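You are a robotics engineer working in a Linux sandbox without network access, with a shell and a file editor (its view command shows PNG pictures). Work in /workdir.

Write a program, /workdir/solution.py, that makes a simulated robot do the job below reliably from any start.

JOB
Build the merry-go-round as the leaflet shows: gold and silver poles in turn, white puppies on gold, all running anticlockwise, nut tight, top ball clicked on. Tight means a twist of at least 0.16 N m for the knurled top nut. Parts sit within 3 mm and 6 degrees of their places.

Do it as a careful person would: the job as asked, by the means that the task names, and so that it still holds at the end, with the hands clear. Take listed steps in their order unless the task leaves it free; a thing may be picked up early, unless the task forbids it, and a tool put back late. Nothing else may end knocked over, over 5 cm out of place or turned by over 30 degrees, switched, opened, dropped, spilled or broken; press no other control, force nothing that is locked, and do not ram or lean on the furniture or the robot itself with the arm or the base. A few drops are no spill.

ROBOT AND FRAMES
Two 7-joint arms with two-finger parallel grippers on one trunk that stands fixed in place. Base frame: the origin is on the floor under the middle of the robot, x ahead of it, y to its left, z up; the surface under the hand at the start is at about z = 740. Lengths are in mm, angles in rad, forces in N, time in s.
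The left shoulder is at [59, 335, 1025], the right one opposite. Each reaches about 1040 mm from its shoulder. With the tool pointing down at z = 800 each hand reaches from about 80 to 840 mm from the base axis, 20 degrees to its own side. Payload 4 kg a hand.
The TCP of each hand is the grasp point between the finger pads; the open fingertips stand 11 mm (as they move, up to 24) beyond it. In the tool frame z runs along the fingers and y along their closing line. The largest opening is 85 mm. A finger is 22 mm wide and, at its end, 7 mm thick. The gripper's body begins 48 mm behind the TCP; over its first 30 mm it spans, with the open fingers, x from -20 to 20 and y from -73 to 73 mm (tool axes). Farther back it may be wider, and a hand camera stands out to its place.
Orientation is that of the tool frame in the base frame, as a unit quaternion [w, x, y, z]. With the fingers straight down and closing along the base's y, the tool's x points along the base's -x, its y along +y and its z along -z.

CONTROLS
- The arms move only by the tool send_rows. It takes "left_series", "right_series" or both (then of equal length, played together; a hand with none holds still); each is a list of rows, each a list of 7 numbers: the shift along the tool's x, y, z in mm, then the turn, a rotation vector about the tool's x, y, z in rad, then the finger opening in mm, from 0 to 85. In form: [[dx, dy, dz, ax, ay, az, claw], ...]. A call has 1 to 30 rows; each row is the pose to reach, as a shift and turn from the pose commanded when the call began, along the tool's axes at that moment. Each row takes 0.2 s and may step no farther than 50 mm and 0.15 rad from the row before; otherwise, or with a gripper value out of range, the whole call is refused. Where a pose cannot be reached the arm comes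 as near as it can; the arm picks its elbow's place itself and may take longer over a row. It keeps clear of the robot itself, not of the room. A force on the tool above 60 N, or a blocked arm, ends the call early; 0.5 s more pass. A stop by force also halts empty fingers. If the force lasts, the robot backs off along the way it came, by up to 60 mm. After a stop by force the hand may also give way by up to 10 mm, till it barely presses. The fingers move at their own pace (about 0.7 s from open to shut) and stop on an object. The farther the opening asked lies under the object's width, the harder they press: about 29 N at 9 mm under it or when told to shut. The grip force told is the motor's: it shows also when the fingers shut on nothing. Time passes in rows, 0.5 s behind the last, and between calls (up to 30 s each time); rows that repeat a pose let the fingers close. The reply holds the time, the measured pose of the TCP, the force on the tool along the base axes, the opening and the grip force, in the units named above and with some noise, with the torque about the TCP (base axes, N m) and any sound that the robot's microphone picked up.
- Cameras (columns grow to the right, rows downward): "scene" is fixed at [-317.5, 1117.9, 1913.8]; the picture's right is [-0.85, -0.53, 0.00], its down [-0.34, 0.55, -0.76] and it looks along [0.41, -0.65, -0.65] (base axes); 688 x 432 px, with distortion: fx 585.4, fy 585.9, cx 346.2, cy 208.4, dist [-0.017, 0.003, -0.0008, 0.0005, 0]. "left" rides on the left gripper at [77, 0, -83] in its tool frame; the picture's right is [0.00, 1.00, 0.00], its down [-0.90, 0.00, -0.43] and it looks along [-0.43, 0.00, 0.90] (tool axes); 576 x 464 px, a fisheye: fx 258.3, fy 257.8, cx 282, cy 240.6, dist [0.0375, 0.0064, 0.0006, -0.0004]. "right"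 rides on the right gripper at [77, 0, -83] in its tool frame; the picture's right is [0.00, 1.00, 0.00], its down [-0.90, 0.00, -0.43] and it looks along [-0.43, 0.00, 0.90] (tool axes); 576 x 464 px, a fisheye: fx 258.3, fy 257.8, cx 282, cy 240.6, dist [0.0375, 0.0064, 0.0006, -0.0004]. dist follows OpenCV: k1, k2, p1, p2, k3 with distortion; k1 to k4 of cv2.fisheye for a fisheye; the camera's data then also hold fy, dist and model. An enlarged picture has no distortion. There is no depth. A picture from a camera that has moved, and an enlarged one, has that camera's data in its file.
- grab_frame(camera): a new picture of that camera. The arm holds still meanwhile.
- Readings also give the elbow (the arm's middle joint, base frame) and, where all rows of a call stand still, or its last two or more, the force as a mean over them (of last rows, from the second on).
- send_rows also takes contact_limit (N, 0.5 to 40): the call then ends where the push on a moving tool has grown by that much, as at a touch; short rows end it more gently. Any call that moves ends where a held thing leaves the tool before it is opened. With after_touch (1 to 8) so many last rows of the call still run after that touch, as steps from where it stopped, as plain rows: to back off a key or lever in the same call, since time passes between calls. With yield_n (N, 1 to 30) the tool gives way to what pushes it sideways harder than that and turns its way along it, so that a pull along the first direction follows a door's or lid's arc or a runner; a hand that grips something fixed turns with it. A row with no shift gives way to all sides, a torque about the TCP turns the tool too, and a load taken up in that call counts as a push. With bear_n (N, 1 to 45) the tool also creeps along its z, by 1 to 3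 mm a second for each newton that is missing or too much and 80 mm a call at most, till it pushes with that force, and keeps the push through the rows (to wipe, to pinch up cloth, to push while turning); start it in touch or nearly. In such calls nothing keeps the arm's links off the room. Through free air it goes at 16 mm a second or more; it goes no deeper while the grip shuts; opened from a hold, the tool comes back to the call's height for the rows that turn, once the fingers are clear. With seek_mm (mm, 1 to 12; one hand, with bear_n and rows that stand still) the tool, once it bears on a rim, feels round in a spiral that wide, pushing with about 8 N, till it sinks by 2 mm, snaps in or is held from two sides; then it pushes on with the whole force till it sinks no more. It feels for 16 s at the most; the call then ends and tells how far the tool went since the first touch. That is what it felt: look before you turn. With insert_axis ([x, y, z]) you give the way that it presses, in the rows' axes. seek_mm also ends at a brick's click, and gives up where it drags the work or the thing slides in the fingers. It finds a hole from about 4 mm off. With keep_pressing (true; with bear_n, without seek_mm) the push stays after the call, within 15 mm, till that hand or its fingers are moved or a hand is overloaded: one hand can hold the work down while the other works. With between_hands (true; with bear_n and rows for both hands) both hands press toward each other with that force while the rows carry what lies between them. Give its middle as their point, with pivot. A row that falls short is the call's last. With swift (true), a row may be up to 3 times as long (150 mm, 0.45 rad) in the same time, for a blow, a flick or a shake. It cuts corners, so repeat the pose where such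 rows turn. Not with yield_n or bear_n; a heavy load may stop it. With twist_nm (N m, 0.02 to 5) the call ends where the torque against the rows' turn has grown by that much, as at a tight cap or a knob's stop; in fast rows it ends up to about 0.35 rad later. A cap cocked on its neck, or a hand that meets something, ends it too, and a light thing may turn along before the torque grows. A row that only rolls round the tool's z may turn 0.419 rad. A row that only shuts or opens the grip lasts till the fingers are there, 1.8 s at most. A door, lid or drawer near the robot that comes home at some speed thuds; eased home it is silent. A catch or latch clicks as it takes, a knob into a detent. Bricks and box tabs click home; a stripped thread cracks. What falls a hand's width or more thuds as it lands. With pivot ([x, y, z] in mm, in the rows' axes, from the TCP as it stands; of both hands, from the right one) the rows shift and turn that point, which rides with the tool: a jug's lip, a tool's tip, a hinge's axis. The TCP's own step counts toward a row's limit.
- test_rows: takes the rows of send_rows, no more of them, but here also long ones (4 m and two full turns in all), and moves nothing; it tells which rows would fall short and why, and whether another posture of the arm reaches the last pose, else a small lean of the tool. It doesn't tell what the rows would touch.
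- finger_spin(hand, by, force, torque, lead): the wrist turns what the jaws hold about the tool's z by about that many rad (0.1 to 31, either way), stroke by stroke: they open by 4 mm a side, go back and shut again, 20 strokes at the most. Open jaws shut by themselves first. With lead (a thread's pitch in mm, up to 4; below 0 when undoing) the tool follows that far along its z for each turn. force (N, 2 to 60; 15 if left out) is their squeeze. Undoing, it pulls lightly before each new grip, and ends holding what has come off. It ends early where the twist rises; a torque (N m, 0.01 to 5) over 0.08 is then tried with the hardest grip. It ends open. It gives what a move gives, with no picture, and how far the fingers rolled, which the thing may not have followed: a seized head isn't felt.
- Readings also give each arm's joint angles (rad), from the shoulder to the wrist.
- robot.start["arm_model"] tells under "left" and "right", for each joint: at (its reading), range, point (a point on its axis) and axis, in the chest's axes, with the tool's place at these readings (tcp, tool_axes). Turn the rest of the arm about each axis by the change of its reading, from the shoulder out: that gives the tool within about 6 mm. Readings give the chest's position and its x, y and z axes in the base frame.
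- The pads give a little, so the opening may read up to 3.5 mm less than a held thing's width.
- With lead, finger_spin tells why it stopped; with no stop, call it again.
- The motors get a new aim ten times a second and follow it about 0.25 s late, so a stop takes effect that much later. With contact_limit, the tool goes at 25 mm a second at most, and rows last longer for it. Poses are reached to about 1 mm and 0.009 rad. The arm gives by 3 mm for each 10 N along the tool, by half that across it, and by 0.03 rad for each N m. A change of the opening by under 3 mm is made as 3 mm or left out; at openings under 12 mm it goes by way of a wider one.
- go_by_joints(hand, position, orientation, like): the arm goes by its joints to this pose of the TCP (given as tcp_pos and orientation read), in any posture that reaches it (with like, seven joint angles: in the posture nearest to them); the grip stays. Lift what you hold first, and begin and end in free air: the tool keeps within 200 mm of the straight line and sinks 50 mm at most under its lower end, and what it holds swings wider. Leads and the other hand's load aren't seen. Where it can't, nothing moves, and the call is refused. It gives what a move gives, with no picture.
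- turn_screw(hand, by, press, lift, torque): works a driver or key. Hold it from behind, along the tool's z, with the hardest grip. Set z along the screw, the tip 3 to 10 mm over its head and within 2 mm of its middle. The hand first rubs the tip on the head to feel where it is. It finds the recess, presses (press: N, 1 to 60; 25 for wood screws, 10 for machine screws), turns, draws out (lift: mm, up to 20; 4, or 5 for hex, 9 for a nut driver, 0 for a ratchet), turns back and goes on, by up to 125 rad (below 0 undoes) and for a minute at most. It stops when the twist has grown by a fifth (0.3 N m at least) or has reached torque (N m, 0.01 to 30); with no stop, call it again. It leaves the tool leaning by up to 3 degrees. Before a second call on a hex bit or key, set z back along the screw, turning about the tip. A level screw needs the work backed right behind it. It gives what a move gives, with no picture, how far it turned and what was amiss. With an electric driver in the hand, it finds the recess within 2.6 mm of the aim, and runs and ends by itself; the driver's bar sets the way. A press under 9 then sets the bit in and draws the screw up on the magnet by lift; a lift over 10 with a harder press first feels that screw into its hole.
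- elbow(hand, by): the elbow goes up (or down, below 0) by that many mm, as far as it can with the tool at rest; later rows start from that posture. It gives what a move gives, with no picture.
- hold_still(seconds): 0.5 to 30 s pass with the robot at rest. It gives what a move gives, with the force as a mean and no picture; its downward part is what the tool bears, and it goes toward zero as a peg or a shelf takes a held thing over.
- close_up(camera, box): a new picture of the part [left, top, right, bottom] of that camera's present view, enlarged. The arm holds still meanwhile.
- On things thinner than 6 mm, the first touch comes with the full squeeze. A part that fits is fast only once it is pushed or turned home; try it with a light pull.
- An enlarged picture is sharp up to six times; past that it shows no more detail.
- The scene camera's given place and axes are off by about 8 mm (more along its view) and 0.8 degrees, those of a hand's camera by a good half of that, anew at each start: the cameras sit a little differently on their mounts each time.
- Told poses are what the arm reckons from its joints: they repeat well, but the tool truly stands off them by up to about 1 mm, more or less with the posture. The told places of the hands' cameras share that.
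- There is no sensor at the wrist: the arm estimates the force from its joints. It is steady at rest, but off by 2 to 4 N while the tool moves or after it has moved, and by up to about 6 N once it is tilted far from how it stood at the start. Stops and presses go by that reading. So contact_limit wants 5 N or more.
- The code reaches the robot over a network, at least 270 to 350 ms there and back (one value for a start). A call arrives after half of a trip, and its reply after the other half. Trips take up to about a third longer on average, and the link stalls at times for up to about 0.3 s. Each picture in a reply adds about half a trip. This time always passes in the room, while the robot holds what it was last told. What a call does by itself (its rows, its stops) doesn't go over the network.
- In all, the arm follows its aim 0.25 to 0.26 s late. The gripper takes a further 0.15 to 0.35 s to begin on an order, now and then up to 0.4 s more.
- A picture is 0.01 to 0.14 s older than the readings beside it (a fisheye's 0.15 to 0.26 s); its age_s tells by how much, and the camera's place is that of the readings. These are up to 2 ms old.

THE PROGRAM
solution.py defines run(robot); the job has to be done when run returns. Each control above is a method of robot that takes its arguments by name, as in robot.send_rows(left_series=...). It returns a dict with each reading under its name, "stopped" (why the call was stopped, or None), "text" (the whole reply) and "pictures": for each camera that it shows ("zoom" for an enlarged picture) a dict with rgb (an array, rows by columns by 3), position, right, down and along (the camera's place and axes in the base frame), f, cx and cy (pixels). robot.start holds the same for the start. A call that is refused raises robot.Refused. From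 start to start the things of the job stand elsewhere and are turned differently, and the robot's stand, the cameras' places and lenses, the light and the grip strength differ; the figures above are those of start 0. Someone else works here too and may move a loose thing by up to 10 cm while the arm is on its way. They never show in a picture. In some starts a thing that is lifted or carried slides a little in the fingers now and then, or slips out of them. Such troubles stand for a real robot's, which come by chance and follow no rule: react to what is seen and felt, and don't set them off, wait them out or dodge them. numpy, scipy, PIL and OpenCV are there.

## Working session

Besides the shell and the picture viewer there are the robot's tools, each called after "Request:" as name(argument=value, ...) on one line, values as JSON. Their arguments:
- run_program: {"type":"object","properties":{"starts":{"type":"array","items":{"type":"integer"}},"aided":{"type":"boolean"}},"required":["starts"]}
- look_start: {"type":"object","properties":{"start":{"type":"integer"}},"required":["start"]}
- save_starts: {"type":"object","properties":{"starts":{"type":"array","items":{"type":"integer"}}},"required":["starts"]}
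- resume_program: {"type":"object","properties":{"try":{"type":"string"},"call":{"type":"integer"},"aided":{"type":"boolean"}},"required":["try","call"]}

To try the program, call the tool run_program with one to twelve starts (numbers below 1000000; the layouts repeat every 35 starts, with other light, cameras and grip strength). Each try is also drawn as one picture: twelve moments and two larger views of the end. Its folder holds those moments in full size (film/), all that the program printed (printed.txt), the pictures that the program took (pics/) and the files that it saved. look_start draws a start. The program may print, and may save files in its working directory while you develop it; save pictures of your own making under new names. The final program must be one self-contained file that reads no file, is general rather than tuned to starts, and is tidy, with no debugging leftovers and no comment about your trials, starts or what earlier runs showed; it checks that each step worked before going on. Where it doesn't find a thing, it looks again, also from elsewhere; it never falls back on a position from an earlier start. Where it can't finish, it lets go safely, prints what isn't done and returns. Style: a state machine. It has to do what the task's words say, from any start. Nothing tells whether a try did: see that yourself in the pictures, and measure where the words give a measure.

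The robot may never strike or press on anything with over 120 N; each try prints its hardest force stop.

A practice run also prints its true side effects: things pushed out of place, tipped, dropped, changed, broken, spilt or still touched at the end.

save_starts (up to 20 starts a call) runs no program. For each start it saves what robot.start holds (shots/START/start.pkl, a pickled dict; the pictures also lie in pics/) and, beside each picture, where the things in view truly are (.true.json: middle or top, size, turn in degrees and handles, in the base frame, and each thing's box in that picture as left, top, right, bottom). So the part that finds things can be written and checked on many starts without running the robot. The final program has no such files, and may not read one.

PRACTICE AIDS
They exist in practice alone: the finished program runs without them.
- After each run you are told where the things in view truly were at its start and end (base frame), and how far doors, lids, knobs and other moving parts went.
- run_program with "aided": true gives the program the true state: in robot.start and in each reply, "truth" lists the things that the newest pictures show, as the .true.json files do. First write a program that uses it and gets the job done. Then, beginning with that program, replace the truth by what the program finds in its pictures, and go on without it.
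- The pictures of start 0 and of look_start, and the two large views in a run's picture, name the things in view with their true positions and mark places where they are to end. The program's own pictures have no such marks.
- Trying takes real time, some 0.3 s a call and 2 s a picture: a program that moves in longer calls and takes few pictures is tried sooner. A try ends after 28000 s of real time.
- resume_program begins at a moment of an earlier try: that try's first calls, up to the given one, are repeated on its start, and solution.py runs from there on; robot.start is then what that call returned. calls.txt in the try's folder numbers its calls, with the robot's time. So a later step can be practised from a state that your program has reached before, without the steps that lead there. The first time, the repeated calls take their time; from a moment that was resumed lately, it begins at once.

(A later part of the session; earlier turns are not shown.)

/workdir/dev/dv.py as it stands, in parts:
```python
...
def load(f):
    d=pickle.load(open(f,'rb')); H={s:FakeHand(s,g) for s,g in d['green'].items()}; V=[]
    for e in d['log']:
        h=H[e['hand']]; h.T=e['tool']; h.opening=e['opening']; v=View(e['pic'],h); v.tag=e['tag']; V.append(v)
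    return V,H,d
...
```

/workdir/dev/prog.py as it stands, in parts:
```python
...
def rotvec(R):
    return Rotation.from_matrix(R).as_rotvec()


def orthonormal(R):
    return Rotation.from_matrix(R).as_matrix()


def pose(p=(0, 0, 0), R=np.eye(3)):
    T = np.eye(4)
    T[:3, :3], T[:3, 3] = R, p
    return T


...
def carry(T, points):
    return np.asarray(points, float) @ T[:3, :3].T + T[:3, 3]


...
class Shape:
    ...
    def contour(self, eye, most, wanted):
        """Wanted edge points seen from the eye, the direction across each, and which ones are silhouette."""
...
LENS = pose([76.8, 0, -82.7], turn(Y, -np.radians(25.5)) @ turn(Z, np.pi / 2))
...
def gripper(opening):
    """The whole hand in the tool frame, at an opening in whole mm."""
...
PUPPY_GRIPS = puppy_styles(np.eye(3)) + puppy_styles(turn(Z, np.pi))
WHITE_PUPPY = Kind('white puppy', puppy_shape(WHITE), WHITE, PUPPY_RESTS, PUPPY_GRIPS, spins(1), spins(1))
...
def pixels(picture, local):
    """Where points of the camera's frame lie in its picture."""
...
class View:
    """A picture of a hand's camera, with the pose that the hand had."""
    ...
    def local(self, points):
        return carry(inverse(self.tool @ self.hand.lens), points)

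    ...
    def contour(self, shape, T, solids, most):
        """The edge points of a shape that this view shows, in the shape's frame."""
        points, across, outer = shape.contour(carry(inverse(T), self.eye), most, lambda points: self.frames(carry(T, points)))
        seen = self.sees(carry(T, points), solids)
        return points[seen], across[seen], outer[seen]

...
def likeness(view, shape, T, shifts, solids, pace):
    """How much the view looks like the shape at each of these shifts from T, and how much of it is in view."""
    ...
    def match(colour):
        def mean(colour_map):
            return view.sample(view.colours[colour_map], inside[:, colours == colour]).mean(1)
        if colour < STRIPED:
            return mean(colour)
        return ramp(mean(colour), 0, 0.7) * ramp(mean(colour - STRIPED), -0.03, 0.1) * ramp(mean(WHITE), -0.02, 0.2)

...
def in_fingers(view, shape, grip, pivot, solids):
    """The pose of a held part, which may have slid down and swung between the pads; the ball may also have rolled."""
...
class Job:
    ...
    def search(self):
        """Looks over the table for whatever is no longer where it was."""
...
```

View /workdir/dev/m1.png

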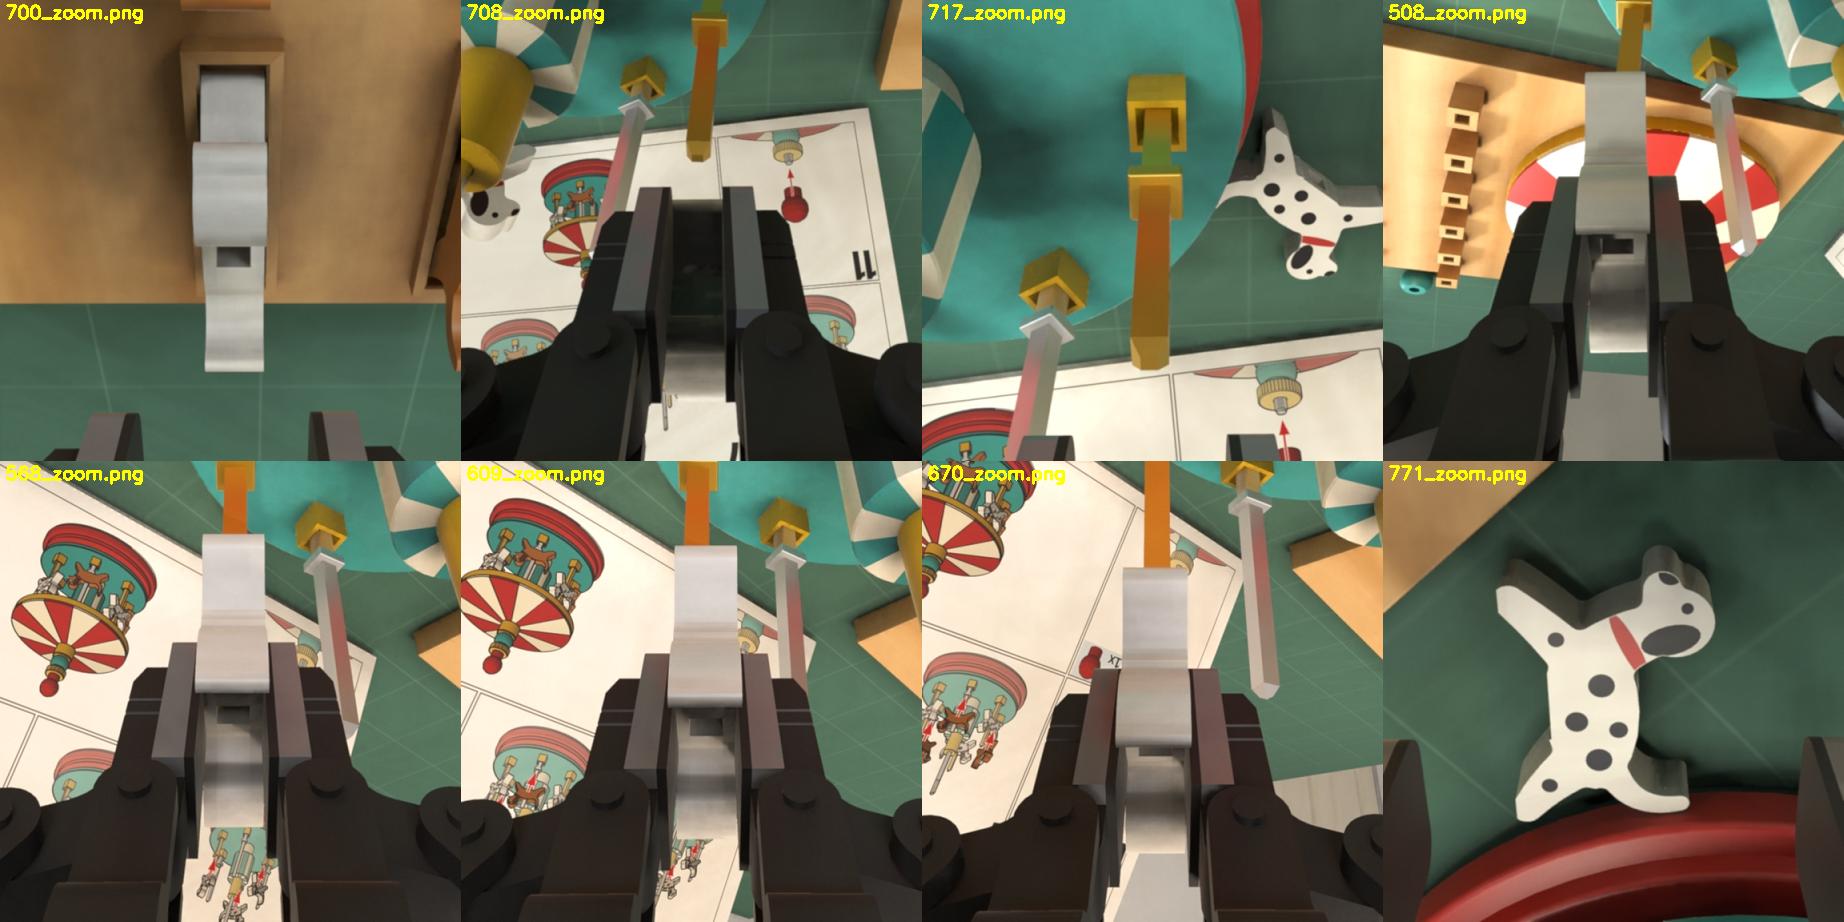

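```bash
cd /workdir; grep -h "closed to" runs/*/printed.txt | sed 's/^.*the fingers closed/closed/' | sort | uniq -c | sort -rn | head -30; cat dev/stub.py | head -40; sed -n 1,200p dev/harness.py
```

```text
      6 closed to 38.8 mm on the white puppy
      4 closed to 38.5 mm on the white puppy
      4 closed to 33.3 mm on the top ball
      2 closed to 32.3 mm on the top ball
      2 closed to 32.0 mm on the top ball
      1 closed to 33.2 mm on the top ball
      1 closed to 32.6 mm on the top ball
      1 closed to 24.7 mm on the top ball
      1 closed to 0.0 mm on the silver pole
      1 closed to 0.0 mm on the bearing ring
      1 closed to 0.0 mm on the bead
import sys; sys.path.insert(0,'/workdir/dev')
import harness
def run(robot):
    harness.go(robot)
"""development wrapper: logs fits and states, saves overlays, checkpoints"""
import sys,time,pickle,os,copy,traceback; sys.path.insert(0,'/workdir/dev')
import numpy as np, cv2
def instrument(P,robot,pictures=True):
    S=dict(n=0,calls=0,t=0,state='',t0=time.time(),truth=None); log=open('log.txt','w'); os.makedirs('fits',exist_ok=True)
    def say(*a): print(*a,file=log,flush=True)
    P.say=say
    def pr(*a): print(*a); say('  !!',*a)
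    P.print=pr
    def watch(th,name):
        tt=S['known'].get('teal turntable'); W=S.setdefault('watch',{})
        if not tt or abs(tt['centre'][2]-786)>3: return
        for t in th:
            if 'pole' in t['name'] and 'holder' not in t['name'] or 'wooden puppy' in t['name']:
                c=np.array(t['centre'][:2])-tt['centre'][:2]
                if abs(np.hypot(*c)-64)<9 and 810<t['centre'][2]<840:
                    a=np.degrees(np.arctan2(c[1],c[0])); ideal=a-((a-tt['yaw']+15)%30-15); e=round(float((t['yaw']-ideal+45)%90-45 if 'pole' in t['name'] else (t['yaw']-ideal)%180-90),1)
                    key=(t['name'].split()[0],round((ideal-tt['yaw'])%360/30)); old=W.get(key)
                    if old is None or abs(old[0]-e)>1.4 or abs(old[1]-t['tilt'])>1.4:
                        if old is not None and S['state'] not in('straighten',): say(f"   TWIST call {S['calls']+S.get('base',0)} {name} {S['state']} {S.get('part')} {key} at {a:.0f}: {old} -> {(e,t['tilt'])}")
                        W[key]=(e,t['tilt'])
    class R:
        Refused=robot.Refused; start=robot.start
        def __getattr__(s,name):
            f=getattr(robot,name)
            def g(**kw):
                try: r=f(**kw)
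                except robot.Refused as e:
                    say('   REFUSED',name,e,{k:np.round(v,3).tolist() if k!='hand' else v for k,v in kw.items() if 'series' not in k},'from',S.get('q',{}).get(kw.get('hand'))); raise
                S['calls']+=1; S['t']=r.get('t',S['t'])
                if 'left_width' in r: S['q']={h:(r[h+'_joint angles'],r[h+'_tcp_pos']) for h in('left','right')}
                if name=='go_by_joints' and np.abs(np.array(r[kw['hand']+'_joint angles'])-kw['like']).max()>0.6: say('   POSTURE',S['calls'],np.round(kw['like'],2).tolist(),r[kw['hand']+'_joint angles'],r['text'][:200].replace('\n',' '))
                if name=='send_rows':
                    for h in('left','right'):
                        if h+'_series' in kw and r[h+'_joint angles'][5]<0: say('   FLIPPED',S['calls'],r[h+'_joint angles'])
                if r.get('truth'):
                    S['truth']=r['truth']; th=r['truth']['things'] if isinstance(r['truth'],dict) else r['truth']; K=S.setdefault('known',{})
                    for t in th: K[t['name']]=t
                    K['poles']=[t for t in th if 'pole' in t['name']]
                    watch(th,name)
                extra=[k for k in r if 'sound' in k or 'heard' in k]
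                if r.get('stopped') or extra or name in('finger_spin',) or (name=='test_rows' and 'short' in r['text']):
                    say(f"   call {S['calls']+S.get('base',0)} {name} stopped={r.get('stopped')}",{k:r[k] for k in extra+['fingers rolled','strokes'] if k in r},r['text'][-300:] if name=='test_rows' else r['text'][:200].replace('\n',' ') if name=='finger_spin' and kw['by']<0 else '',
                        *[f"{h}: F={r[h+'_contact_force']} w={r[h+'_width']} p={r[h+'_tcp_pos']}" for h in('left','right') if h+'_width' in r and (h+'_series' in kw or kw.get('hand')==h)])
                return r
            return g
    def draw(v,shape,T,solids):
        im=v.picture['rgb'][...,::-1].copy(); pts=v.contour(shape,T,solids,260)[0]
        for u in P.pixels(v.picture,v.local(P.carry(T,pts))): cv2.circle(im,tuple(np.round(u*8).astype(int).tolist()),7,(255,0,255),-1,cv2.LINE_AA,3)
        return im
    names={id(k.shape):k.name for k in vars(P).values() if isinstance(k,P.Kind)}; names[id(P.ROD_TIP)]='rod tip'
    def true_off(shape,T):
        th=S['truth'] or []; th=th['things'] if isinstance(th,dict) else th; pts=P.carry(T,shape.skin[:,0]); m=(pts.min(0)+pts.max(0))/2
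        key=names.get(id(shape),'?').split()[-1].replace('spacer','column')
        c=[np.array(t['centre'])-m for t in th if key in t['name']]
        return ' true-%s'%np.round(min(c,key=np.linalg.norm),1) if c else ''
    def report(tag,views,shape,T,r,solids,axes=np.eye(3),piv=None):
        piv=shape.middle if piv is None else piv; S['n']+=1
        say(f"   {tag}#{S['n']} q={r.quality:.2f} at {P.carry(r.T,piv).round(1)} d={((P.carry(r.T,piv)-P.carry(T,piv))@axes).round(1)} rot={np.degrees(P.rotvec(r.T[:3,:3]@T[:3,:3].T)@axes).round(1)} lean={np.degrees(P.angle_between(r.T[:3,2],P.Z)):.1f}"+true_off(shape,r.T))
        if pictures: cv2.imwrite(f"fits/{S['n']:03d}_{S['state']}.jpg",np.hstack([cv2.resize(draw(v,shape,r.T,solids),(576,576)) for v in views]))
        pickle.dump(dict(views=[dict(pic=v.picture,tool=v.tool,lens=v.hand.lens,green=v.hand.green,width=v.hand.width) for v in views],T=T,found=r.T,state=S['state'],part=S.get('part'),tag=tag,shape=names.get(id(shape)),solids=[(names.get(id(a)),b) for a,b in solids],truth=S['truth']),open(f"fits/{S['n']:03d}.pkl",'wb'))
    fit0=P.fit
    def fit(views,shape,T,doubt,solids,*a,**k):
        r=fit0(views,shape,T,doubt,solids,*a,**k)
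        if S['state'] not in('survey','take_stock','calibrate','search') and views[0].picture['f']>300 and not S.get('quiet'):
            report('fit',views,shape,T,r,solids,piv=a[2] if len(a)>2 else k.get('pivot'))
        return r
    P.fit=fit
    def quietly(name,after):
        f0=getattr(P,name)
        def f(*a,**k):
            S['quiet']=S.get('quiet',0)+1
            try: r=f0(*a,**k)
            finally: S['quiet']-=1
            after(r,*a,**k); return r
        setattr(P,name,f)
    quietly("located",lambda r,views,shape,starts,reach,doubt,solids,**k: report('loc',views,shape,starts[0],r,solids,piv=k.get('pivot')))
    quietly('in_fingers',lambda r,view,shape,grip,pivot,solids: report('held',[view],shape,view.tool@grip,r,solids,piv=pivot))
    quietly('measured',lambda r,views,thing,scene: report('meas',views,thing.shape,thing.T,r,scene.solids(scene.riders(thing))))
    cal0=P.calibrate
    def cal(views,shape,T,solids):
        S['cal']=S.get('cal',0)+1
        pickle.dump(dict(views=[dict(pic=v.picture,tool=v.tool,lens=v.hand.lens,green=v.hand.green,width=v.hand.width) for v in views],T=T,shape=names.get(id(shape)),side=views[0].hand.side,solids=[(names.get(id(a)),b) for a,b in solids],truth=S['truth']),open(f"fits/cal{S['cal']}.pkl",'wb'))
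        r=cal0(views,shape,T,solids); e=P.inverse(P.LENS)@views[0].hand.lens
        say('   calibrate',len(views),'q',round(r.quality,2),r.T[:3,3].round(1),e[:3,3].round(2),np.degrees(P.rotvec(e[:3,:3])).round(2))
        if pictures: cv2.imwrite(f"fits/cal{S['cal']}.jpg",np.hstack([cv2.resize(draw(v,shape,r.T,solids),(288,288)) for v in views]))
        return r
    P.calibrate=cal
    def leans(job):
        T=S.get('known',{}); tt=T.get('teal turntable')
        if not tt or not job.turntable.carrier: return
        out=[]
        for t in T.get('poles',[]):
            c=np.array(t['centre'][:2])-tt['centre'][:2]
            if abs(np.linalg.norm(c)-64)<9 and abs(t['centre'][2]-827)<4: out.append((t['name'][0],round(np.degrees(np.arctan2(c[1],c[0]))),t['tilt']))
        if out: say('   truth leans',out,'table',tt['yaw'],tt['tilt'])
    travel0=P.Hand.travel
    def travel(hand,goal,then=()):
        try: return travel0(hand,goal,then)
        except P.Stuck as e:
            if 'slipped' in str(e): raise
            f=f"stuck_{S['calls']+S.get('base',0)}.pkl"; say('   travel stuck',e,f)
            checkpoint(P,S['job'],S,f,dict(side=hand.side,goal=goal,then=then)); raise
    P.Hand.travel=travel
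    on0=P.Job.on_turntable
    def on(job,views,part,*a):
        r=on0(job,views,part,*a)
        if S['state'] in('look_under','review') and part in job.puppies:
            m=P.carry(r.T,part.shape.middle); tt=S.get('known',{}).get('teal turntable'); true=''
            if tt:
                c=m[:2]-tt['centre'][:2]; k=round((np.degrees(np.arctan2(c[1],c[0]))-tt['yaw'])%360/30)
                true=[v for key,v in S.get('watch',{}).items() if key[0] in('white','brown') and (key[1]-k)%12==0]
            say(f"   UNDER {S['state']} {part.kind.name} q={r.quality:.2f} twist={np.degrees(P.wrap(P.heading(r.T[:3,0])-P.heading(part.T[:3,0]))):.1f} astray={np.linalg.norm((m-part.middle)[:2]):.1f} lean={np.degrees(P.angle_between(r.T[:3,2],P.Z)):.1f} true={true}")
        return r
    P.Job.on_turntable=on
    enter0=P.Job.enter
    def enter(job,state):
        S['job']=job; S['state']=state.__name__; S['part']=job.part.kind.name if job.steps else None
        say(f"[{S['calls']+S.get('base',0)} t={S['t']:.0f} real={time.time()-S['t0']:.0f}] {state.__name__} {job.part.kind.name if job.steps else ''}")
        if state.__name__=='next_step' and not job.reworks:
            checkpoint(P,job,S); leans(job)
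        if state.__name__ in('drag','give_up'): checkpoint(P,job,S,f"{state.__name__}_{S['calls']+S.get('base',0)}.pkl")
        if state.__name__=='search': checkpoint(P,job,S,f"pre_{S['calls']+S.get('base',0)}.pkl")
        if state.__name__=='grasp':
            p=job.pick; say('   pick',p.hand.side,'tilt',round(np.degrees(P.angle_between(p.tool[:3,2],-P.Z))),'yaw',round(np.degrees(P.wrap(P.heading(p.tool[:3,1])-np.pi/2))),'open',p.opening,'cost',round(p.cost,2))
        before=[None if t.T is None else t.middle for t in job.scene.things]
        r=enter0(job,state)
        if state.__name__=='take_stock':
            say('   ',[(t.kind.name,None if t.T is None else t.middle.round().astype(int).tolist()) for t in job.large+job.small])
        if state.__name__=='search':
            say('    moved:',[(t.kind.name,None if b is None else b.round().astype(int).tolist(),None if t.T is None else t.middle.round().astype(int).tolist(),None if t.T is None else round(np.degrees(P.angle_between(t.T[:3,2],P.Z)))) for t,b in zip(job.scene.things,before) if (b is None)!=(t.T is None) or b is not None and not any(o is not None and u.kind is t.kind and np.linalg.norm(o-t.middle)<0.5 for u,o in zip(job.scene.things,before))])
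        if state.__name__ in('take_stock','search'):
            pickle.dump(dict(log=[dict(hand=v.hand.side,tag='survey',pic=v.picture,tool=v.tool,opening=round(min(85,v.hand.width))) for v in job.views],truth=S['truth'],green={h.side:h.green for h in job.hands},lens={h.side:h.lens for h in job.hands}),open(f"views_{S['calls']+S.get('base',0)}.pkl",'wb'))
        return r
    P.Job.enter=enter
    return R(),S
def checkpoint(P,job,S,file=None,extra=None):
    th=job.scene.things
    d=dict(things=[(None if t.carrier is None else th.index(t.carrier),t.offset) for t in th],left=sum(1 for s in job.steps if s.carrier),table=job.scene.table,
           hands=[dict(lens=h.lens,claw=h.claw,green=h.green,fisheye=h.fisheye,arm=h.arm.__dict__) for h in job.hands],model=job.robot.start.get('arm_model'))
    d['v2']=d['v3']=d['v7']=1; d['extra']=extra; d['now']=[dict(T=h.T,angles=h.angles,width=h.width,grip=h.grip,load=None if h.load is None else th.index(h.load)) for h in job.hands]
    d['chest']={k:job.robot.start[k] for k in('chest position','chest axes')}
    pickle.dump(d,open(file or f"ck_{S['calls']+S.get('base',0)}.pkl",'wb'))
def restore(P,robot,file):
    d=pickle.load(open(file,'rb')); st=dict(robot.start)
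    if 'left_tcp_pos' not in st: st.update(robot.hold_still(seconds=0.5))
    st['arm_model']=d['model']; st['pictures']={s:h['fisheye'] for s,h in zip(('left','right'),d['hands'])}
    type(robot).start=st; job=P.Job(robot); th=job.scene.things
    for t,(c,o) in zip(th,d['things']): t.carrier=None if c is None else th[c]; t.offset=o
    job.all_steps=list(job.steps)
    job.steps=job.steps[len(job.steps)-d['left']+('v3' not in d)-('v7' not in d and d['left']>0):]; job.scene.table=d['table']
    for h,e in zip(job.hands,d['hands']): h.lens,h.claw,h.green=e['lens'],e['claw'],e['green']
    job.uncalibrated=[]; job.rounds=1
    return job
def go(robot,resume=None,stop=None,setup=None):
    import prog as P
    R,S=instrument(P,robot)
    if resume:
        job=restore(P,R,resume); state=job.next_step; S['base']=int(resume.split('_')[-1][:-4])
    else: job=P.Job(R); state=job.survey
    if setup: setup(P,job)
    try:
        while state and not (stop and stop(job,state)): state=job.enter(state)
    except Exception: traceback.print_exc(file=sys.stdout)
    print('left',len(job.steps),'t',S['t'],'real',round(time.time()-S['t0']))
    if S.get('watch'): print('true twist|lean:',*[f'{k[0][0]}{k[1]%12}:{v[0]:.0f}|{v[1]}' for k,v in sorted(S['watch'].items(),key=lambda e:e[0][1]%12)],'reworks',job.reworks)
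    job.S=S; return job

def offline(file):
    import prog as P
    d=pickle.load(open(file,'rb'))
    class R: start=dict(pickle.load(open('/workdir/shots/0/start.pkl','rb')),**d['chest'])
    job=restore(P,R(),file)
    for h,e in zip(job.hands,d['now']): h.T,h.angles,h.width,h.grip=e['T'],e['angles'],e['width'],e['grip']; h.load=None if e['load'] is None else job.scene.things[e['load']]
    return job,d['extra']

def dropper(seed,prob,times=1,only=None):
    """test tool: lets parts fall on their way, to practise the recovery"""
    def setup(P,job):
        from collections import Counter
        dice=np.random.default_rng(seed); count=Counter(); insert0=P.Job.insert
        def insert(job):
            hand,part=job.hand,job.part
            p=prob(part) if callable(prob) else prob
            if job.step.carrier and count[id(part)]<times:
                count[id(part)]+=1
                if dice.random()<p:
                    place=P.plan_place(hand,part,job.pick.style.width,hand.grip,job.seat,job.step.entry)
                    if place:
                        goal=P.shifted(place.seat@P.inverse(hand.grip),(job.step.entry+P.HOVER)*P.Z); share=dice.uniform(0,1)
                        T=P.pose(P.between(hand.T,goal,share)[:3,3],(hand.T if share<0.5 else goal)[:3,:3])
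                        T=P.raised(T,dice.uniform(800,1000))
                        while hand.room(T)<24 and T[2,3]<1100: T=P.shifted(T,10*P.Z)
                        try: hand.travel(T)
                        except P.Stuck as e:
                            if 'slipped' in str(e): raise
                        P.say('  !! FORCED DROP',part.kind.name,'share',round(share,2),'at',hand.T[:3,3].round())
                        hand.unload(); hand.open_by(12); hand.set_claw(0); hand.lost=True
                        raise P.Stuck(f'the {part.kind.name} slipped out of the fingers (forced)')
            return insert0(job)
```

```bash
cd /workdir; for f in runs/*/log.txt; do grep -A14 -E "pick .* open (49\.6|45\.6|41\.6|46\.5|42\.5|38\.5) " $f | grep -E "pick|closed|slipped|held#|met something" | sed "s|^|$(basename $(dirname $f)) |" | cut -c1-190; done | head -70
```

```text
020_start7    pick right tilt 0 yaw -90 open 41.6 cost 1.22
020_start7   !! grasp: the nut slipped out of the fingers
020_start7    pick right tilt 0 yaw -92 open 41.6 cost 1.08
021_start7    pick right tilt 0 yaw -84 open 41.6 cost 1.23
021_start7    held#4 q=0.89 at [596.   52.3 970. ] d=[0.4 0.4 0.5] rot=[ 1.2  2.2 -0. ] lean=2.5
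022_start7    pick right tilt 0 yaw -83 open 41.6 cost 1.24
022_start7    held#4 q=0.91 at [596.4  52.2 970.3] d=[0.3 0.5 0.1] rot=[-0.2 -0.2 -0. ] lean=0.5
023_start7    pick right tilt 0 yaw -83 open 41.6 cost 1.23
023_start7    held#4 q=0.92 at [596.4  51.2 969.1] d=[ 0.5 -0.2  0.2] rot=[-0.2  0.1  0. ] lean=0.4
026_start10    pick right tilt 0 yaw 75 open 41.6 cost -0.72
026_start10   !! grasp: the nut slipped out of the fingers
026_start10    pick right tilt 0 yaw 105 open 41.6 cost -0.72
026_start10    held#169 q=0.96 at [580.7 -24.1 971.6] d=[ 0.1 -0.3 -0.3] rot=[0.1 0.1 0. ] lean=0.5
026_start11    pick right tilt 0 yaw 165 open 41.6 cost 0.92
026_start11    held#152 q=0.99 at [496.2 -43.6 972.9] d=[ 0.  -0.2  0.4] rot=[-0.2  0.1  0. ] lean=0.5
026_start12    pick right tilt 45 yaw 105 open 41.6 cost 2.22
026_start12    held#153 q=0.97 at [457.9  54.3 973.2] d=[-0.2 -0.   0.1] rot=[0.3 0.  0. ] lean=0.2
026_start13    pick right tilt 0 yaw -165 open 41.6 cost 0.26
026_start13    pick right tilt 25 yaw -30 open 41.6 cost 1.81
026_start13    held#146 q=0.91 at [335.1  65.3 973.9] d=[0.4 0.1 1.4] rot=[-0.8 -0.5  0. ] lean=0.9
026_start16    pick right tilt 25 yaw 136 open 41.6 cost 1.47
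026_start16    held#142 q=0.97 at [394.8   8.3 973.7] d=[-0.2 -0.2  0.2] rot=[ 0.2 -0.3  0. ] lean=0.3
026_start2    pick right tilt 0 yaw -105 open 41.6 cost -0.43
026_start2    held#148 q=0.98 at [545.7 -33.2 972.3] d=[ 0.4  0.1 -0.1] rot=[-0.2  0.3 -0. ] lean=0.5
026_start4    pick right tilt 0 yaw -105 open 41.6 cost -0.19
026_start4    held#141 q=0.99 at [562.4   9.9 972.9] d=[ 0.5 -0.2  0.2] rot=[-0.1  0.2  0. ] lean=0.5
026_start6    pick right tilt 0 yaw -90 open 41.6 cost 0.27
026_start6    held#228 q=0.97 at [455.1  71.6 971.9] d=[0.5 0.1 0.2] rot=[-0.1 -0.   0. ] lean=0.3
026_start9    pick right tilt 0 yaw 83 open 41.6 cost -0.62
026_start9    held#158 q=0.96 at [425.8 -63.  973. ] d=[-0.3 -0.2  0.6] rot=[ 0.2  0.2 -0. ] lean=0.4
034_start17    pick right tilt 0 yaw -120 open 41.6 cost -0.89
034_start17    held#146 q=0.92 at [591.6 -55.2 973.4] d=[ 0.4 -0.   0. ] rot=[-0.2  0.1  0. ] lean=0.3
034_start18    pick right tilt 25 yaw 90 open 41.6 cost 1.89
034_start18    held#202 q=0.94 at [595.8  57.8 972.5] d=[ 0.  -0.2  0.4] rot=[-0.1  0.1  0. ] lean=0.2
034_start19    pick right tilt 0 yaw 165 open 41.6 cost -0.46
034_start19    held#153 q=0.94 at [541.4 -89.4 969.3] d=[ 0.4 -0.  -4.2] rot=[ 0.1 -0.2 -0. ] lean=0.2
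034_start20    pick right tilt 0 yaw -150 open 41.6 cost -0.96
034_start20    held#141 q=0.97 at [505.4 -56.3 972.6] d=[ 0.1 -0.2  0.3] rot=[0. 0. 0.] lean=0.1
034_start21    pick right tilt 45 yaw 135 open 41.6 cost 1.7
034_start21    held#140 q=0.95 at [451.2   6.6 972.4] d=[-0.  -0.  -0.1] rot=[0.4 0.  0. ] lean=0.7
034_start22    pick right tilt 0 yaw 90 open 41.6 cost -0.82
034_start22    held#144 q=0.95 at [500.9 -82.7 971.5] d=[-0.2 -0.3  0.3] rot=[0.2 0.2 0. ] lean=0.1
034_start23    pick right tilt 0 yaw -135 open 41.6 cost 1.71
034_start23    held#147 q=0.98 at [411.1  57.2 973.5] d=[ 0.1 -0.2  0.2] rot=[0.1 0.2 0. ] lean=0.4
034_start24    pick right tilt 0 yaw 90 open 41.6 cost 0.18
034_start24    held#138 q=0.95 at [525.  -28.9 973.6] d=[ 0.2 -0.2  0.2] rot=[-0.2  0.2 -0. ] lean=0.5
034_start25    pick right tilt 0 yaw 135 open 41.6 cost 0.07
034_start25    held#148 q=0.92 at [431.2  55.8 972.7] d=[-0.2 -0.2  0.3] rot=[ 0.2  0.1 -0. ] lean=0.4
034_start26    pick right tilt 0 yaw -90 open 41.6 cost 1.52
034_start26    held#139 q=0.98 at [451.9 113.2 972.5] d=[-0.   0.4  0. ] rot=[ 0.  -0.1 -0. ] lean=0.4
036_start28    pick right tilt 0 yaw -165 open 41.6 cost 0.81
036_start28    held#145 q=0.95 at [591.3  25.9 973.9] d=[ 0.  -0.3  0.4] rot=[-0.2  0.2  0. ] lean=0.2
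036_start29    pick right tilt 0 yaw 120 open 41.6 cost 0.78
036_start29   !! grasp: the nut slipped out of the fingers
036_start29    pick right tilt 0 yaw 127 open 41.6 cost 0.97
036_start29    held#138 q=0.96 at [449.5  57.7 972.5] d=[-0.3 -0.3  0.1] rot=[-0.  0. -0.] lean=0.0
036_start30    pick right tilt 0 yaw 90 open 41.6 cost 1.15
036_start30    held#135 q=0.95 at [578.8  53.  971.6] d=[ 0.1 -0.3  0.1] rot=[-0.1  0.  -0. ] lean=0.2
036_start31    pick right tilt 0 yaw 120 open 41.6 cost -0.63
036_start31    held#131 q=0.98 at [511.2  26.  973.2] d=[ 0.  -0.2  0.3] rot=[-0.1  0.  -0. ] lean=0.2
036_start32    pick right tilt 45 yaw -45 open 41.6 cost 2.03
036_start32    pick right tilt 45 yaw -46 open 41.6 cost 2.01
036_start32    held#137 q=0.90 at [470.6 107.6 972.6] d=[ 0.   0.1 -0.6] rot=[ 1.1  0.2 -0. ] lean=1.3
036_start33    pick right tilt 0 yaw -150 open 41.6 cost -0.74
036_start33    held#171 q=0.98 at [394.3   3.9 972.7] d=[0.4 0.2 0.4] rot=[ 0.1 -0.1  0. ] lean=0.3
036_start34    pick right tilt 45 yaw 136 open 41.6 cost 2.2
036_start34    held#134 q=0.96 at [479.  106.7 972.8] d=[0.1 0.  0.1] rot=[0.2 0.  0. ] lean=0.5
036_start54    pick right tilt 0 yaw -165 open 41.6 cost -0.47
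036_start54    held#131 q=0.96 at [542.5 -90.9 972.7] d=[ 0.2 -0.2  0.1] rot=[-0.1  0.1  0. ] lean=0.3
036_start58    pick right tilt 25 yaw -179 open 41.6 cost 1.96
```

```bash
cd /workdir; for f in runs/*/log.txt; do grep -A14 -E "pick .* open (49\.6|45\.6|46\.5|42\.5|38\.5) " $f | grep -E "pick|closed|slipped|held#|met something" | sed "s|^|$(basename $(dirname $f)) |" | cut -c1-190; done | head -50
cat > dev/t51.py <<'E'
# distribution of held-fit qualities, by kind
import glob,re,collections
Q=collections.defaultdict(list)
for f in sorted(glob.glob('/workdir/runs/0[34]*/log.txt')):
    part=None
    for l in open(f):
        m=re.match(r'\[.*?\] (\w+) (.*)',l)
        if m: part=m.group(2)
        m=re.search(r'held#(\d+) q=([-\d.]+)',l)
        if m: Q[part].append((float(m.group(2)),f.split('/')[-2],int(m.group(1))))
import numpy as np
for k,v in Q.items():
    v.sort(); print(k,len(v),np.percentile([x[0] for x in v],[5,25,50]).round(2),v[:6])
E
python3 dev/t51.py
```

```text
044_start12    pick right tilt 25 yaw 108 open 49.6 cost 9.66
044_start12   !! grasp: the fingers closed to 38.5 mm on the white puppy
044_start12    pick right tilt 25 yaw 105 open 49.6 cost 8.99
044_start12   !! grasp: the fingers closed to 38.5 mm on the white puppy
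044_start12    pick right tilt 25 yaw 102 open 49.6 cost 8.66
044_start12   !! grasp: the fingers closed to 38.5 mm on the white puppy
044_start12    pick right tilt 25 yaw 99 open 49.6 cost 10.5
044_start12   !! grasp: the fingers closed to 38.8 mm on the white puppy
044_start12    pick right tilt 25 yaw 96 open 49.6 cost 10.48
044_start12   !! grasp: the fingers closed to 38.8 mm on the white puppy
044_start12    pick right tilt 28 yaw 94 open 49.6 cost 10.34
044_start12   !! grasp: the fingers closed to 38.5 mm on the white puppy
044_start12    pick right tilt 29 yaw -88 open 46.5 cost 15.64
044_start77    pick left tilt 25 yaw 53 open 46.5 cost 7.11
044_start77    held#93 q=0.77 at [398.3  83.9 799.7] d=[ 0.5 -0.2 -0.4] rot=[0.3 0.2 0.3] lean=84.6 true-[-0.3  0.5 -0.3]
044_start77    pick left tilt 24 yaw 119 open 26 cost 7.82
bearing ring 64 [0.79 0.86 0.91] [(0.61, '043_start77', 5), (0.78, '036_start31', 4), (0.79, '034_start20', 3), (0.79, '036_start29', 8), (0.8, '046_start112', 7), (0.81, '034_start22', 4)]
turntable 37 [0.79 0.83 0.87] [(0.64, '034_start22', 12), (0.78, '036_start28', 10), (0.79, '034_start20', 19), (0.8, '041_start2', 13), (0.81, '041_start1', 10), (0.82, '034_start24', 13)]
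drum 37 [0.85 0.95 0.98] [(0.6, '044_start80', 16), (0.82, '034_start22', 18), (0.86, '034_start25', 19), (0.87, '034_start24', 19), (0.89, '036_start30', 19), (0.91, '034_start17', 16)]
spacer 42 [0.92 0.97 0.99] [(0.86, '046_start108', 23), (0.87, '046_start112', 25), (0.92, '034_start22', 27), (0.95, '045_start8', 11), (0.96, '034_start26', 27), (0.96, '036_start62', 22)]
gold pole 112 [0.86 0.91 0.94] [(0.75, '041_start0', 55), (0.79, '044_start80', 60), (0.81, '036_start33', 62), (0.83, '034_start18', 55), (0.84, '034_start21', 46), (0.86, '036_start58', 44)]
silver pole 109 [0.87 0.91 0.95] [(0.84, '034_start25', 49), (0.84, '044_start79', 61), (0.85, '034_start18', 37), (0.86, '034_start20', 55), (0.86, '036_start58', 50), (0.87, '034_start19', 49)]
white puppy 105 [0.7  0.78 0.82] [(0.47, '044_start77', 108), (0.64, '036_start33', 93), (0.68, '036_start34', 68), (0.68, '036_start34', 82), (0.69, '041_start5', 73), (0.7, '036_start28', 80)]
brown puppy 95 [0.76 0.8  0.84] [(0.65, '044_start12', 130), (0.71, '041_start1', 96), (0.72, '041_start3', 95), (0.73, '041_start1', 89), (0.75, '041_start5', 112), (0.76, '036_start54', 100)]
canopy 39 [0.93 0.95 0.97] [(0.89, '036_start31', 119), (0.92, '034_start21', 128), (0.93, '036_start30', 123), (0.93, '046_start112', 125), (0.93, '046_start112', 270), (0.94, '034_start18', 188)]
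bead 41 [0.88 0.9  0.91] [(0.81, '044_start79', 127), (0.88, '041_start2', 141), (0.88, '046_start112', 276), (0.89, '034_start17', 140), (0.89, '034_start24', 132), (0.89, '044_start12', 164)]
nut 43 [0.92 0.95 0.96] [(0.34, '044_start77', 175), (0.9, '036_start32', 137), (0.92, '034_start17', 146), (0.92, '034_start25', 148), (0.94, '034_start18', 202), (0.94, '034_start19', 153)]
top ball 29 [0.87 0.93 0.95] [(0.86, '034_start18', 212), (0.86, '036_start31', 144), (0.88, '036_start34', 144), (0.88, '041_start5', 163), (0.9, '034_start21', 150), (0.91, '036_start30', 145)]
```

```bash
cd /workdir; python3 - <<'E'
import cv2,numpy as np
a=cv2.imread('runs/048_start122/pics/708_zoom.png'); b=cv2.imread('runs/048_start122/pics/508_zoom.png')
g=lambda im:(255*(im/255.)**0.4).astype(np.uint8)
cv2.imwrite('dev/m1.png',cv2.resize(np.hstack([g(a),g(b)]),None,fx=1.4,fy=1.4))
E
awk '$1>=655 && $1<=690' runs/048_start122/calls.txt | tr '\n' ';'
```

```text
655 1300.3 s send_rows;656 1302.8 s send_rows;657 1305.7 s send_rows;658 1307.4 s send_rows;659 1309.4 s send_rows;660 1309.7 s close_up;661 1311.0 s test_rows;662 1312.7 s send_rows;663 1313.0 s close_up;664 1313.5 s test_rows;665 1315.5 s send_rows;666 1315.9 s close_up;667 1319.8 s send_rows;668 1325.2 s go_by_joints;669 1327.0 s send_rows;670 1327.4 s close_up;671 1327.9 s test_rows;672 1330.0 s send_rows;673 1330.3 s close_up;674 1350.3 s go_by_joints;675 1351.7 s send_rows;676 1352.0 s grab_frame;677 1356.0 s go_by_joints;678 1357.5 s send_rows;679 1357.9 s grab_frame;680 1358.4 s test_rows;681 1360.9 s send_rows;682 1361.2 s grab_frame;683 1361.7 s test_rows;684 1364.2 s send_rows;685 1364.6 s grab_frame;686 1368.3 s go_by_joints;687 1369.8 s send_rows;688 1370.1 s grab_frame;689 1377.7 s go_by_joints;690 1379.1 s send_rows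;
```

View /workdir/dev/m1.png

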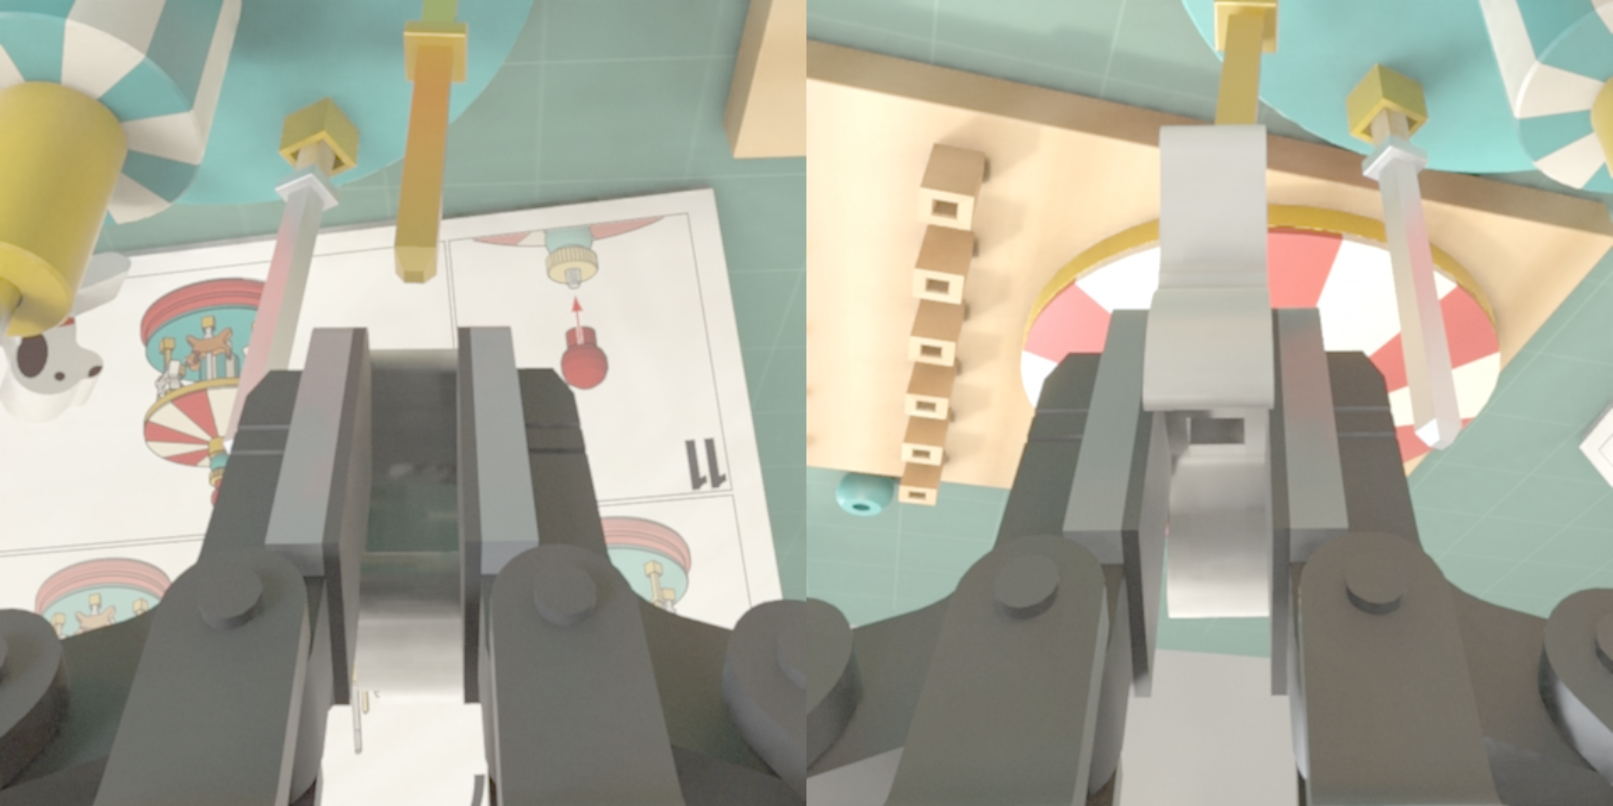

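```bash
cd /workdir/dev; cat t43.py | head -40; cat > t52.py <<'E'
import sys,glob,re,pickle,json,types,numpy as np,cv2
import prog as P
K={k.name:k for k in vars(P).values() if isinstance(k,P.Kind)}
def mkview(v):
    h=types.SimpleNamespace(lens=v['lens'],green=v['green'],T=v['tool'],width=v['width'],bodies=lambda T:[])
    w=P.View(v['pic'],h); w.tool=v['tool']; w.screens=[(P.gripper(round(v['width']-1.5)),w.tool)]; return w
res={}
for f in sorted(glob.glob('/workdir/runs/0[34]*/log.txt')):
    for l in open(f):
        m=re.search(r'held#(\d+) q=([-\d.]+)',l)
        if not m: continue
        try: d=pickle.load(open(f[:-7]+f'fits/{int(m.group(1)):03d}.pkl','rb'))
        except Exception: continue
        if d['shape'] not in K: continue
        k=K[d['shape']]; v=mkview(d['views'][0])
        lk,sh=P.likeness(v,k.shape,d['found'],np.zeros((1,3)),[],1)
        res.setdefault(k.name,[]).append((round(float(lk[0]),2),round(sh,2),float(m.group(2)),f.split('/')[-2],int(m.group(1))))
for k,v in res.items():
    v.sort(); print(k,len(v),np.percentile([x[0] for x in v],[5,25,50]).round(2),v[:5])
E
timeout 550 python3 t52.py
```

```text
"""measured() on saved fits"""
from dv import *
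import prog as P
K={k.name:k for k in vars(P).values() if isinstance(k,Kind)}
def staged(f):
    V,d=loadfit(f); sc=Scene()
    for a,b in d['solids']:
        t=Thing(K[a]); t.put(b); sc.things.append(t)
    p=Thing(K[d['shape']]); p.put(d['T']); sc.things.append(p); return V,d,sc,p
if __name__=='__main__':
    ims=[]
    for f in sys.argv[2:]:
        V,d,sc,p=staged(f); p.misses=[1]*int(sys.argv[1]); t=time.time(); r=measured(V,p,sc)
        pts=carry(r.T,p.shape.skin[:,0]); print(f[-28:],'q %.2f'%r.quality,((pts.min(0)+pts.max(0))/2).round(1),r.T[2,:3].round(2),'lik %.2f'%scan(V,p.shape,[r.T],1,1,sc.solids([p]))[0],'%.0fs'%(time.time()-t),flush=True)
        ims+=[cv2.resize(draw(v,[(p.shape,r.T)]),(330,330)) for v in V]
    tile(ims,4)
bearing ring 64 [0.03 0.09 0.36] [(0.02, np.float64(1.0), 0.94, '036_start62', 4), (0.02, np.float64(1.0), 0.99, '041_start5', 6), (0.03, np.float64(1.0), 0.91, '046_start107', 7), (0.03, np.float64(1.0), 0.95, '041_start4', 4), (0.04, np.float64(1.0), 0.87, '036_start34', 7)]
turntable 37 [0.31 0.38 0.4 ] [(0.25, np.float64(0.82), 0.82, '046_start112', 13), (0.29, np.float64(0.82), 0.82, '034_start24', 13), (0.32, np.float64(0.81), 0.88, '036_start29', 14), (0.32, np.float64(0.82), 0.91, '034_start19', 10), (0.33, np.float64(0.85), 0.82, '044_start80', 10)]
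drum 37 [0.05 0.13 0.34] [(0.04, np.float64(1.0), 0.99, '046_start112', 19), (0.05, np.float64(1.0), 0.93, '034_start26', 21), (0.05, np.float64(1.0), 0.96, '036_start58', 20), (0.05, np.float64(1.0), 0.98, '044_start77', 26), (0.05, np.float64(1.0), 1.0, '036_start34', 19)]
spacer 42 [0.83 0.88 0.92] [(0.5, np.float64(1.0), 0.96, '046_start114', 34), (0.83, np.float64(1.0), 0.92, '034_start22', 27), (0.83, np.float64(1.0), 0.99, '044_start12', 25), (0.83, np.float64(1.0), 1.0, '034_start21', 25), (0.84, np.float64(1.0), 0.99, '041_start0', 25)]
gold pole 112 [0.32 0.5  0.64] [(0.21, np.float64(0.49), 0.93, '044_start79', 35), (0.23, np.float64(0.53), 0.92, '034_start19', 55), (0.25, np.float64(0.49), 0.96, '036_start62', 52), (0.26, np.float64(0.78), 0.91, '034_start18', 31), (0.29, np.float64(0.67), 0.88, '034_start25', 55)]
silver pole 109 [1.   1.16 1.23] [(0.89, np.float64(0.43), 1.0, '036_start62', 46), (0.9, np.float64(0.75), 0.91, '034_start26', 66), (0.9, np.float64(0.95), 0.95, '034_start18', 61), (0.99, np.float64(0.6), 0.97, '036_start54', 46), (1.0, np.float64(0.46), 0.87, '044_start80', 52)]
white puppy 105 [0.07 0.15 0.24] [(0.02, np.float64(1.0), 0.81, '041_start5', 91), (0.04, np.float64(0.94), 0.77, '046_start114', 84), (0.04, np.float64(1.0), 0.74, '034_start22', 89), (0.07, np.float64(0.97), 0.81, '034_start18', 68), (0.07, np.float64(1.0), 0.75, '036_start31', 65)]
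brown puppy 95 [0.45 0.57 0.63] [(0.34, np.float64(0.87), 0.93, '041_start2', 96), (0.4, np.float64(1.0), 0.95, '034_start25', 103), (0.43, np.float64(0.9), 0.85, '034_start19', 100), (0.44, np.float64(1.0), 0.84, '036_start28', 101), (0.44, np.float64(1.0), 0.94, '034_start23', 96)]
canopy 39 [0.56 0.78 0.85] [(0.49, np.float64(0.67), 0.95, '046_start83', 126), (0.5, np.float64(0.67), 0.94, '040_start62', 78), (0.57, np.float64(0.65), 0.99, '036_start33', 159), (0.6, np.float64(0.67), 0.98, '034_start24', 126), (0.6, np.float64(0.7), 0.98, '034_start23', 135)]
bead 41 [0.35 0.51 0.63] [(0.28, np.float64(1.0), 0.9, '045_start8', 27), (0.29, np.float64(1.0), 0.99, '034_start18', 196), (0.35, np.float64(1.0), 0.9, '046_start112', 205), (0.36, np.float64(1.0), 0.9, '036_start34', 128), (0.36, np.float64(1.0), 0.91, '036_start58', 131)]
nut 43 [0.73 0.8  0.84] [(0.09, np.float64(0.97), 0.34, '044_start77', 175), (0.51, np.float64(1.0), 0.9, '036_start32', 137), (0.73, np.float64(0.98), 0.95, '034_start24', 138), (0.75, np.float64(0.97), 0.98, '034_start26', 139), (0.75, np.float64(1.0), 0.95, '034_start21', 140)]
top ball 29 [0.56 0.76 0.84] [(0.48, np.float64(1.0), 0.97, '034_start26', 149), (0.56, np.float64(1.0), 1.0, '046_start114', 183), (0.57, np.float64(1.0), 0.88, '036_start34', 144), (0.61, np.float64(1.0), 0.94, '046_start108', 155), (0.62, np.float64(1.0), 0.95, '034_start25', 161)]
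```

```bash
cd /workdir/dev; cat > t53.py <<'E'
import sys,json,types,numpy as np,cv2
import prog as P
from prog import *
def view(n,width=10.0):
    f=f'/workdir/runs/048_start122/pics/{n}_zoom'; pic=json.load(open(f+'.json')); pic['rgb']=cv2.imread(f+'.png')[...,::-1].copy()
    axes=orthonormal(np.column_stack([pic['right'],pic['down'],pic['along']])); R=axes@LENS[:3,:3].T
    T=pose(np.array(pic['position'])-R@LENS[:3,3],R)
    h=types.SimpleNamespace(lens=LENS,green=np.array([-0.32,-0.15,4.5]),T=T,width=width,bodies=lambda T:[])
    w=View(pic,h); w.screens=[(gripper(round(width-1.5)),w.tool)]; return w
ims=[]
for n in (508,708,568,609,670):
    v=view(n); c=[s for s in PUPPY_GRIPS if s.width==12 and s.cost<2 and (v.tool@s.grip)[2,2]>0.995]
    for s in c:
        T,q=in_fingers(v,WHITE_PUPPY.shape,s.grip,s.point,[]); e=v.tool@s.grip
        print(n,'head toward cam' if s.grip[0,0]>0 else 'tail toward cam',round(q,2),(carry(T,s.point)-carry(e,s.point)).round(1),np.degrees(rotvec(T[:3,:3]@e[:3,:3].T)).round(1))
        im=v.picture['rgb'][...,::-1].copy(); pts=v.contour(WHITE_PUPPY.shape,T,[],260)[0]
        for u in pixels(v.picture,v.local(carry(T,pts))): cv2.circle(im,tuple(np.round(u).astype(int).tolist()),1,(255,0,255),-1)
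        ims.append(cv2.resize(im,(380,380)))
while len(ims)%5: ims.append(0*ims[0])
cv2.imwrite('m1.png',np.vstack([np.hstack(ims[k:k+5]) for k in range(0,len(ims),5)]))
E
python3 t53.py
```

```text
508 tail toward cam 0.27 [-0.2 -0.1 -0.2] [-1.1 -0.3 -0. ]
508 tail toward cam 0.29 [ 0.1  0.1 -1.6] [ 4.5  1.4 -0.1]
508 tail toward cam 0.3 [  0.1   0.  -20.4] [-3.7 -1.2 -0. ]
508 head toward cam 0.32 [ 0.2  0.1 -0.7] [-6.1 -1.8 -0.1]
508 head toward cam 0.29 [  0.5   0.2 -11.1] [ 1.2  0.4 -0.1]
508 head toward cam 0.34 [ 0.1 -0.  -1.4] [-4.1 -1.1 -0.1]
708 tail toward cam 0.4 [ -0.1  -0.7 -12.9] [ 0.  -0.9  0.1]
708 tail toward cam 0.37 [ -0.1  -0.7 -12.9] [-0.2 -5.7  0. ]
708 tail toward cam 0.39 [ -0.   -0.7 -12.5] [0.1 1.  0. ]
708 head toward cam 0.38 [  0.   -0.5 -14.2] [0.1 0.9 0.1]
708 head toward cam 0.39 [ -0.1  -0.6 -15.9] [0.1 0.4 0.1]
708 head toward cam 0.36 [ -0.   -0.6 -15.1] [0.  0.2 0.1]
568 tail toward cam 0.69 [ 1.2 -1.2 -3.2] [-0.1 -0.1  0.4]
568 tail toward cam 0.72 [ 1.3 -1.1 -3.9] [ 2.4 -2.5  0.5]
568 tail toward cam 0.71 [ 1.3 -1.3 -0.1] [ 0.2 -0.4  0.5]
568 head toward cam 0.61 [ 1.  -1.1 -0.1] [-0.5  0.2  0.3]
568 head toward cam 0.62 [ 1. -1. -7.] [-4.3  4.1  0.4]
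568 head toward cam 0.61 [ 1.1 -1.1 -2.3] [ 3.  -3.2  0.3]
609 tail toward cam 0.77 [ 1.3 -1.1 -2.9] [-0.5  0.3  0.3]
609 tail toward cam 0.76 [ 1.4 -1.  -3. ] [ 3.2 -2.8  0.3]
609 head toward cam 0.67 [ 1.1 -1.  -2.9] [ 1.6 -1.5  0.2]
609 head toward cam 0.69 [ 1.1 -1.  -3.5] [-3.9  3.   0.4]
670 tail toward cam 0.79 [ 1.3 -0.9 -2.2] [ 4.4 -3.1  0.3]
670 head toward cam 0.72 [ 1.7 -1.2 -0.6] [ 0.7 -0.2  0.4]
```

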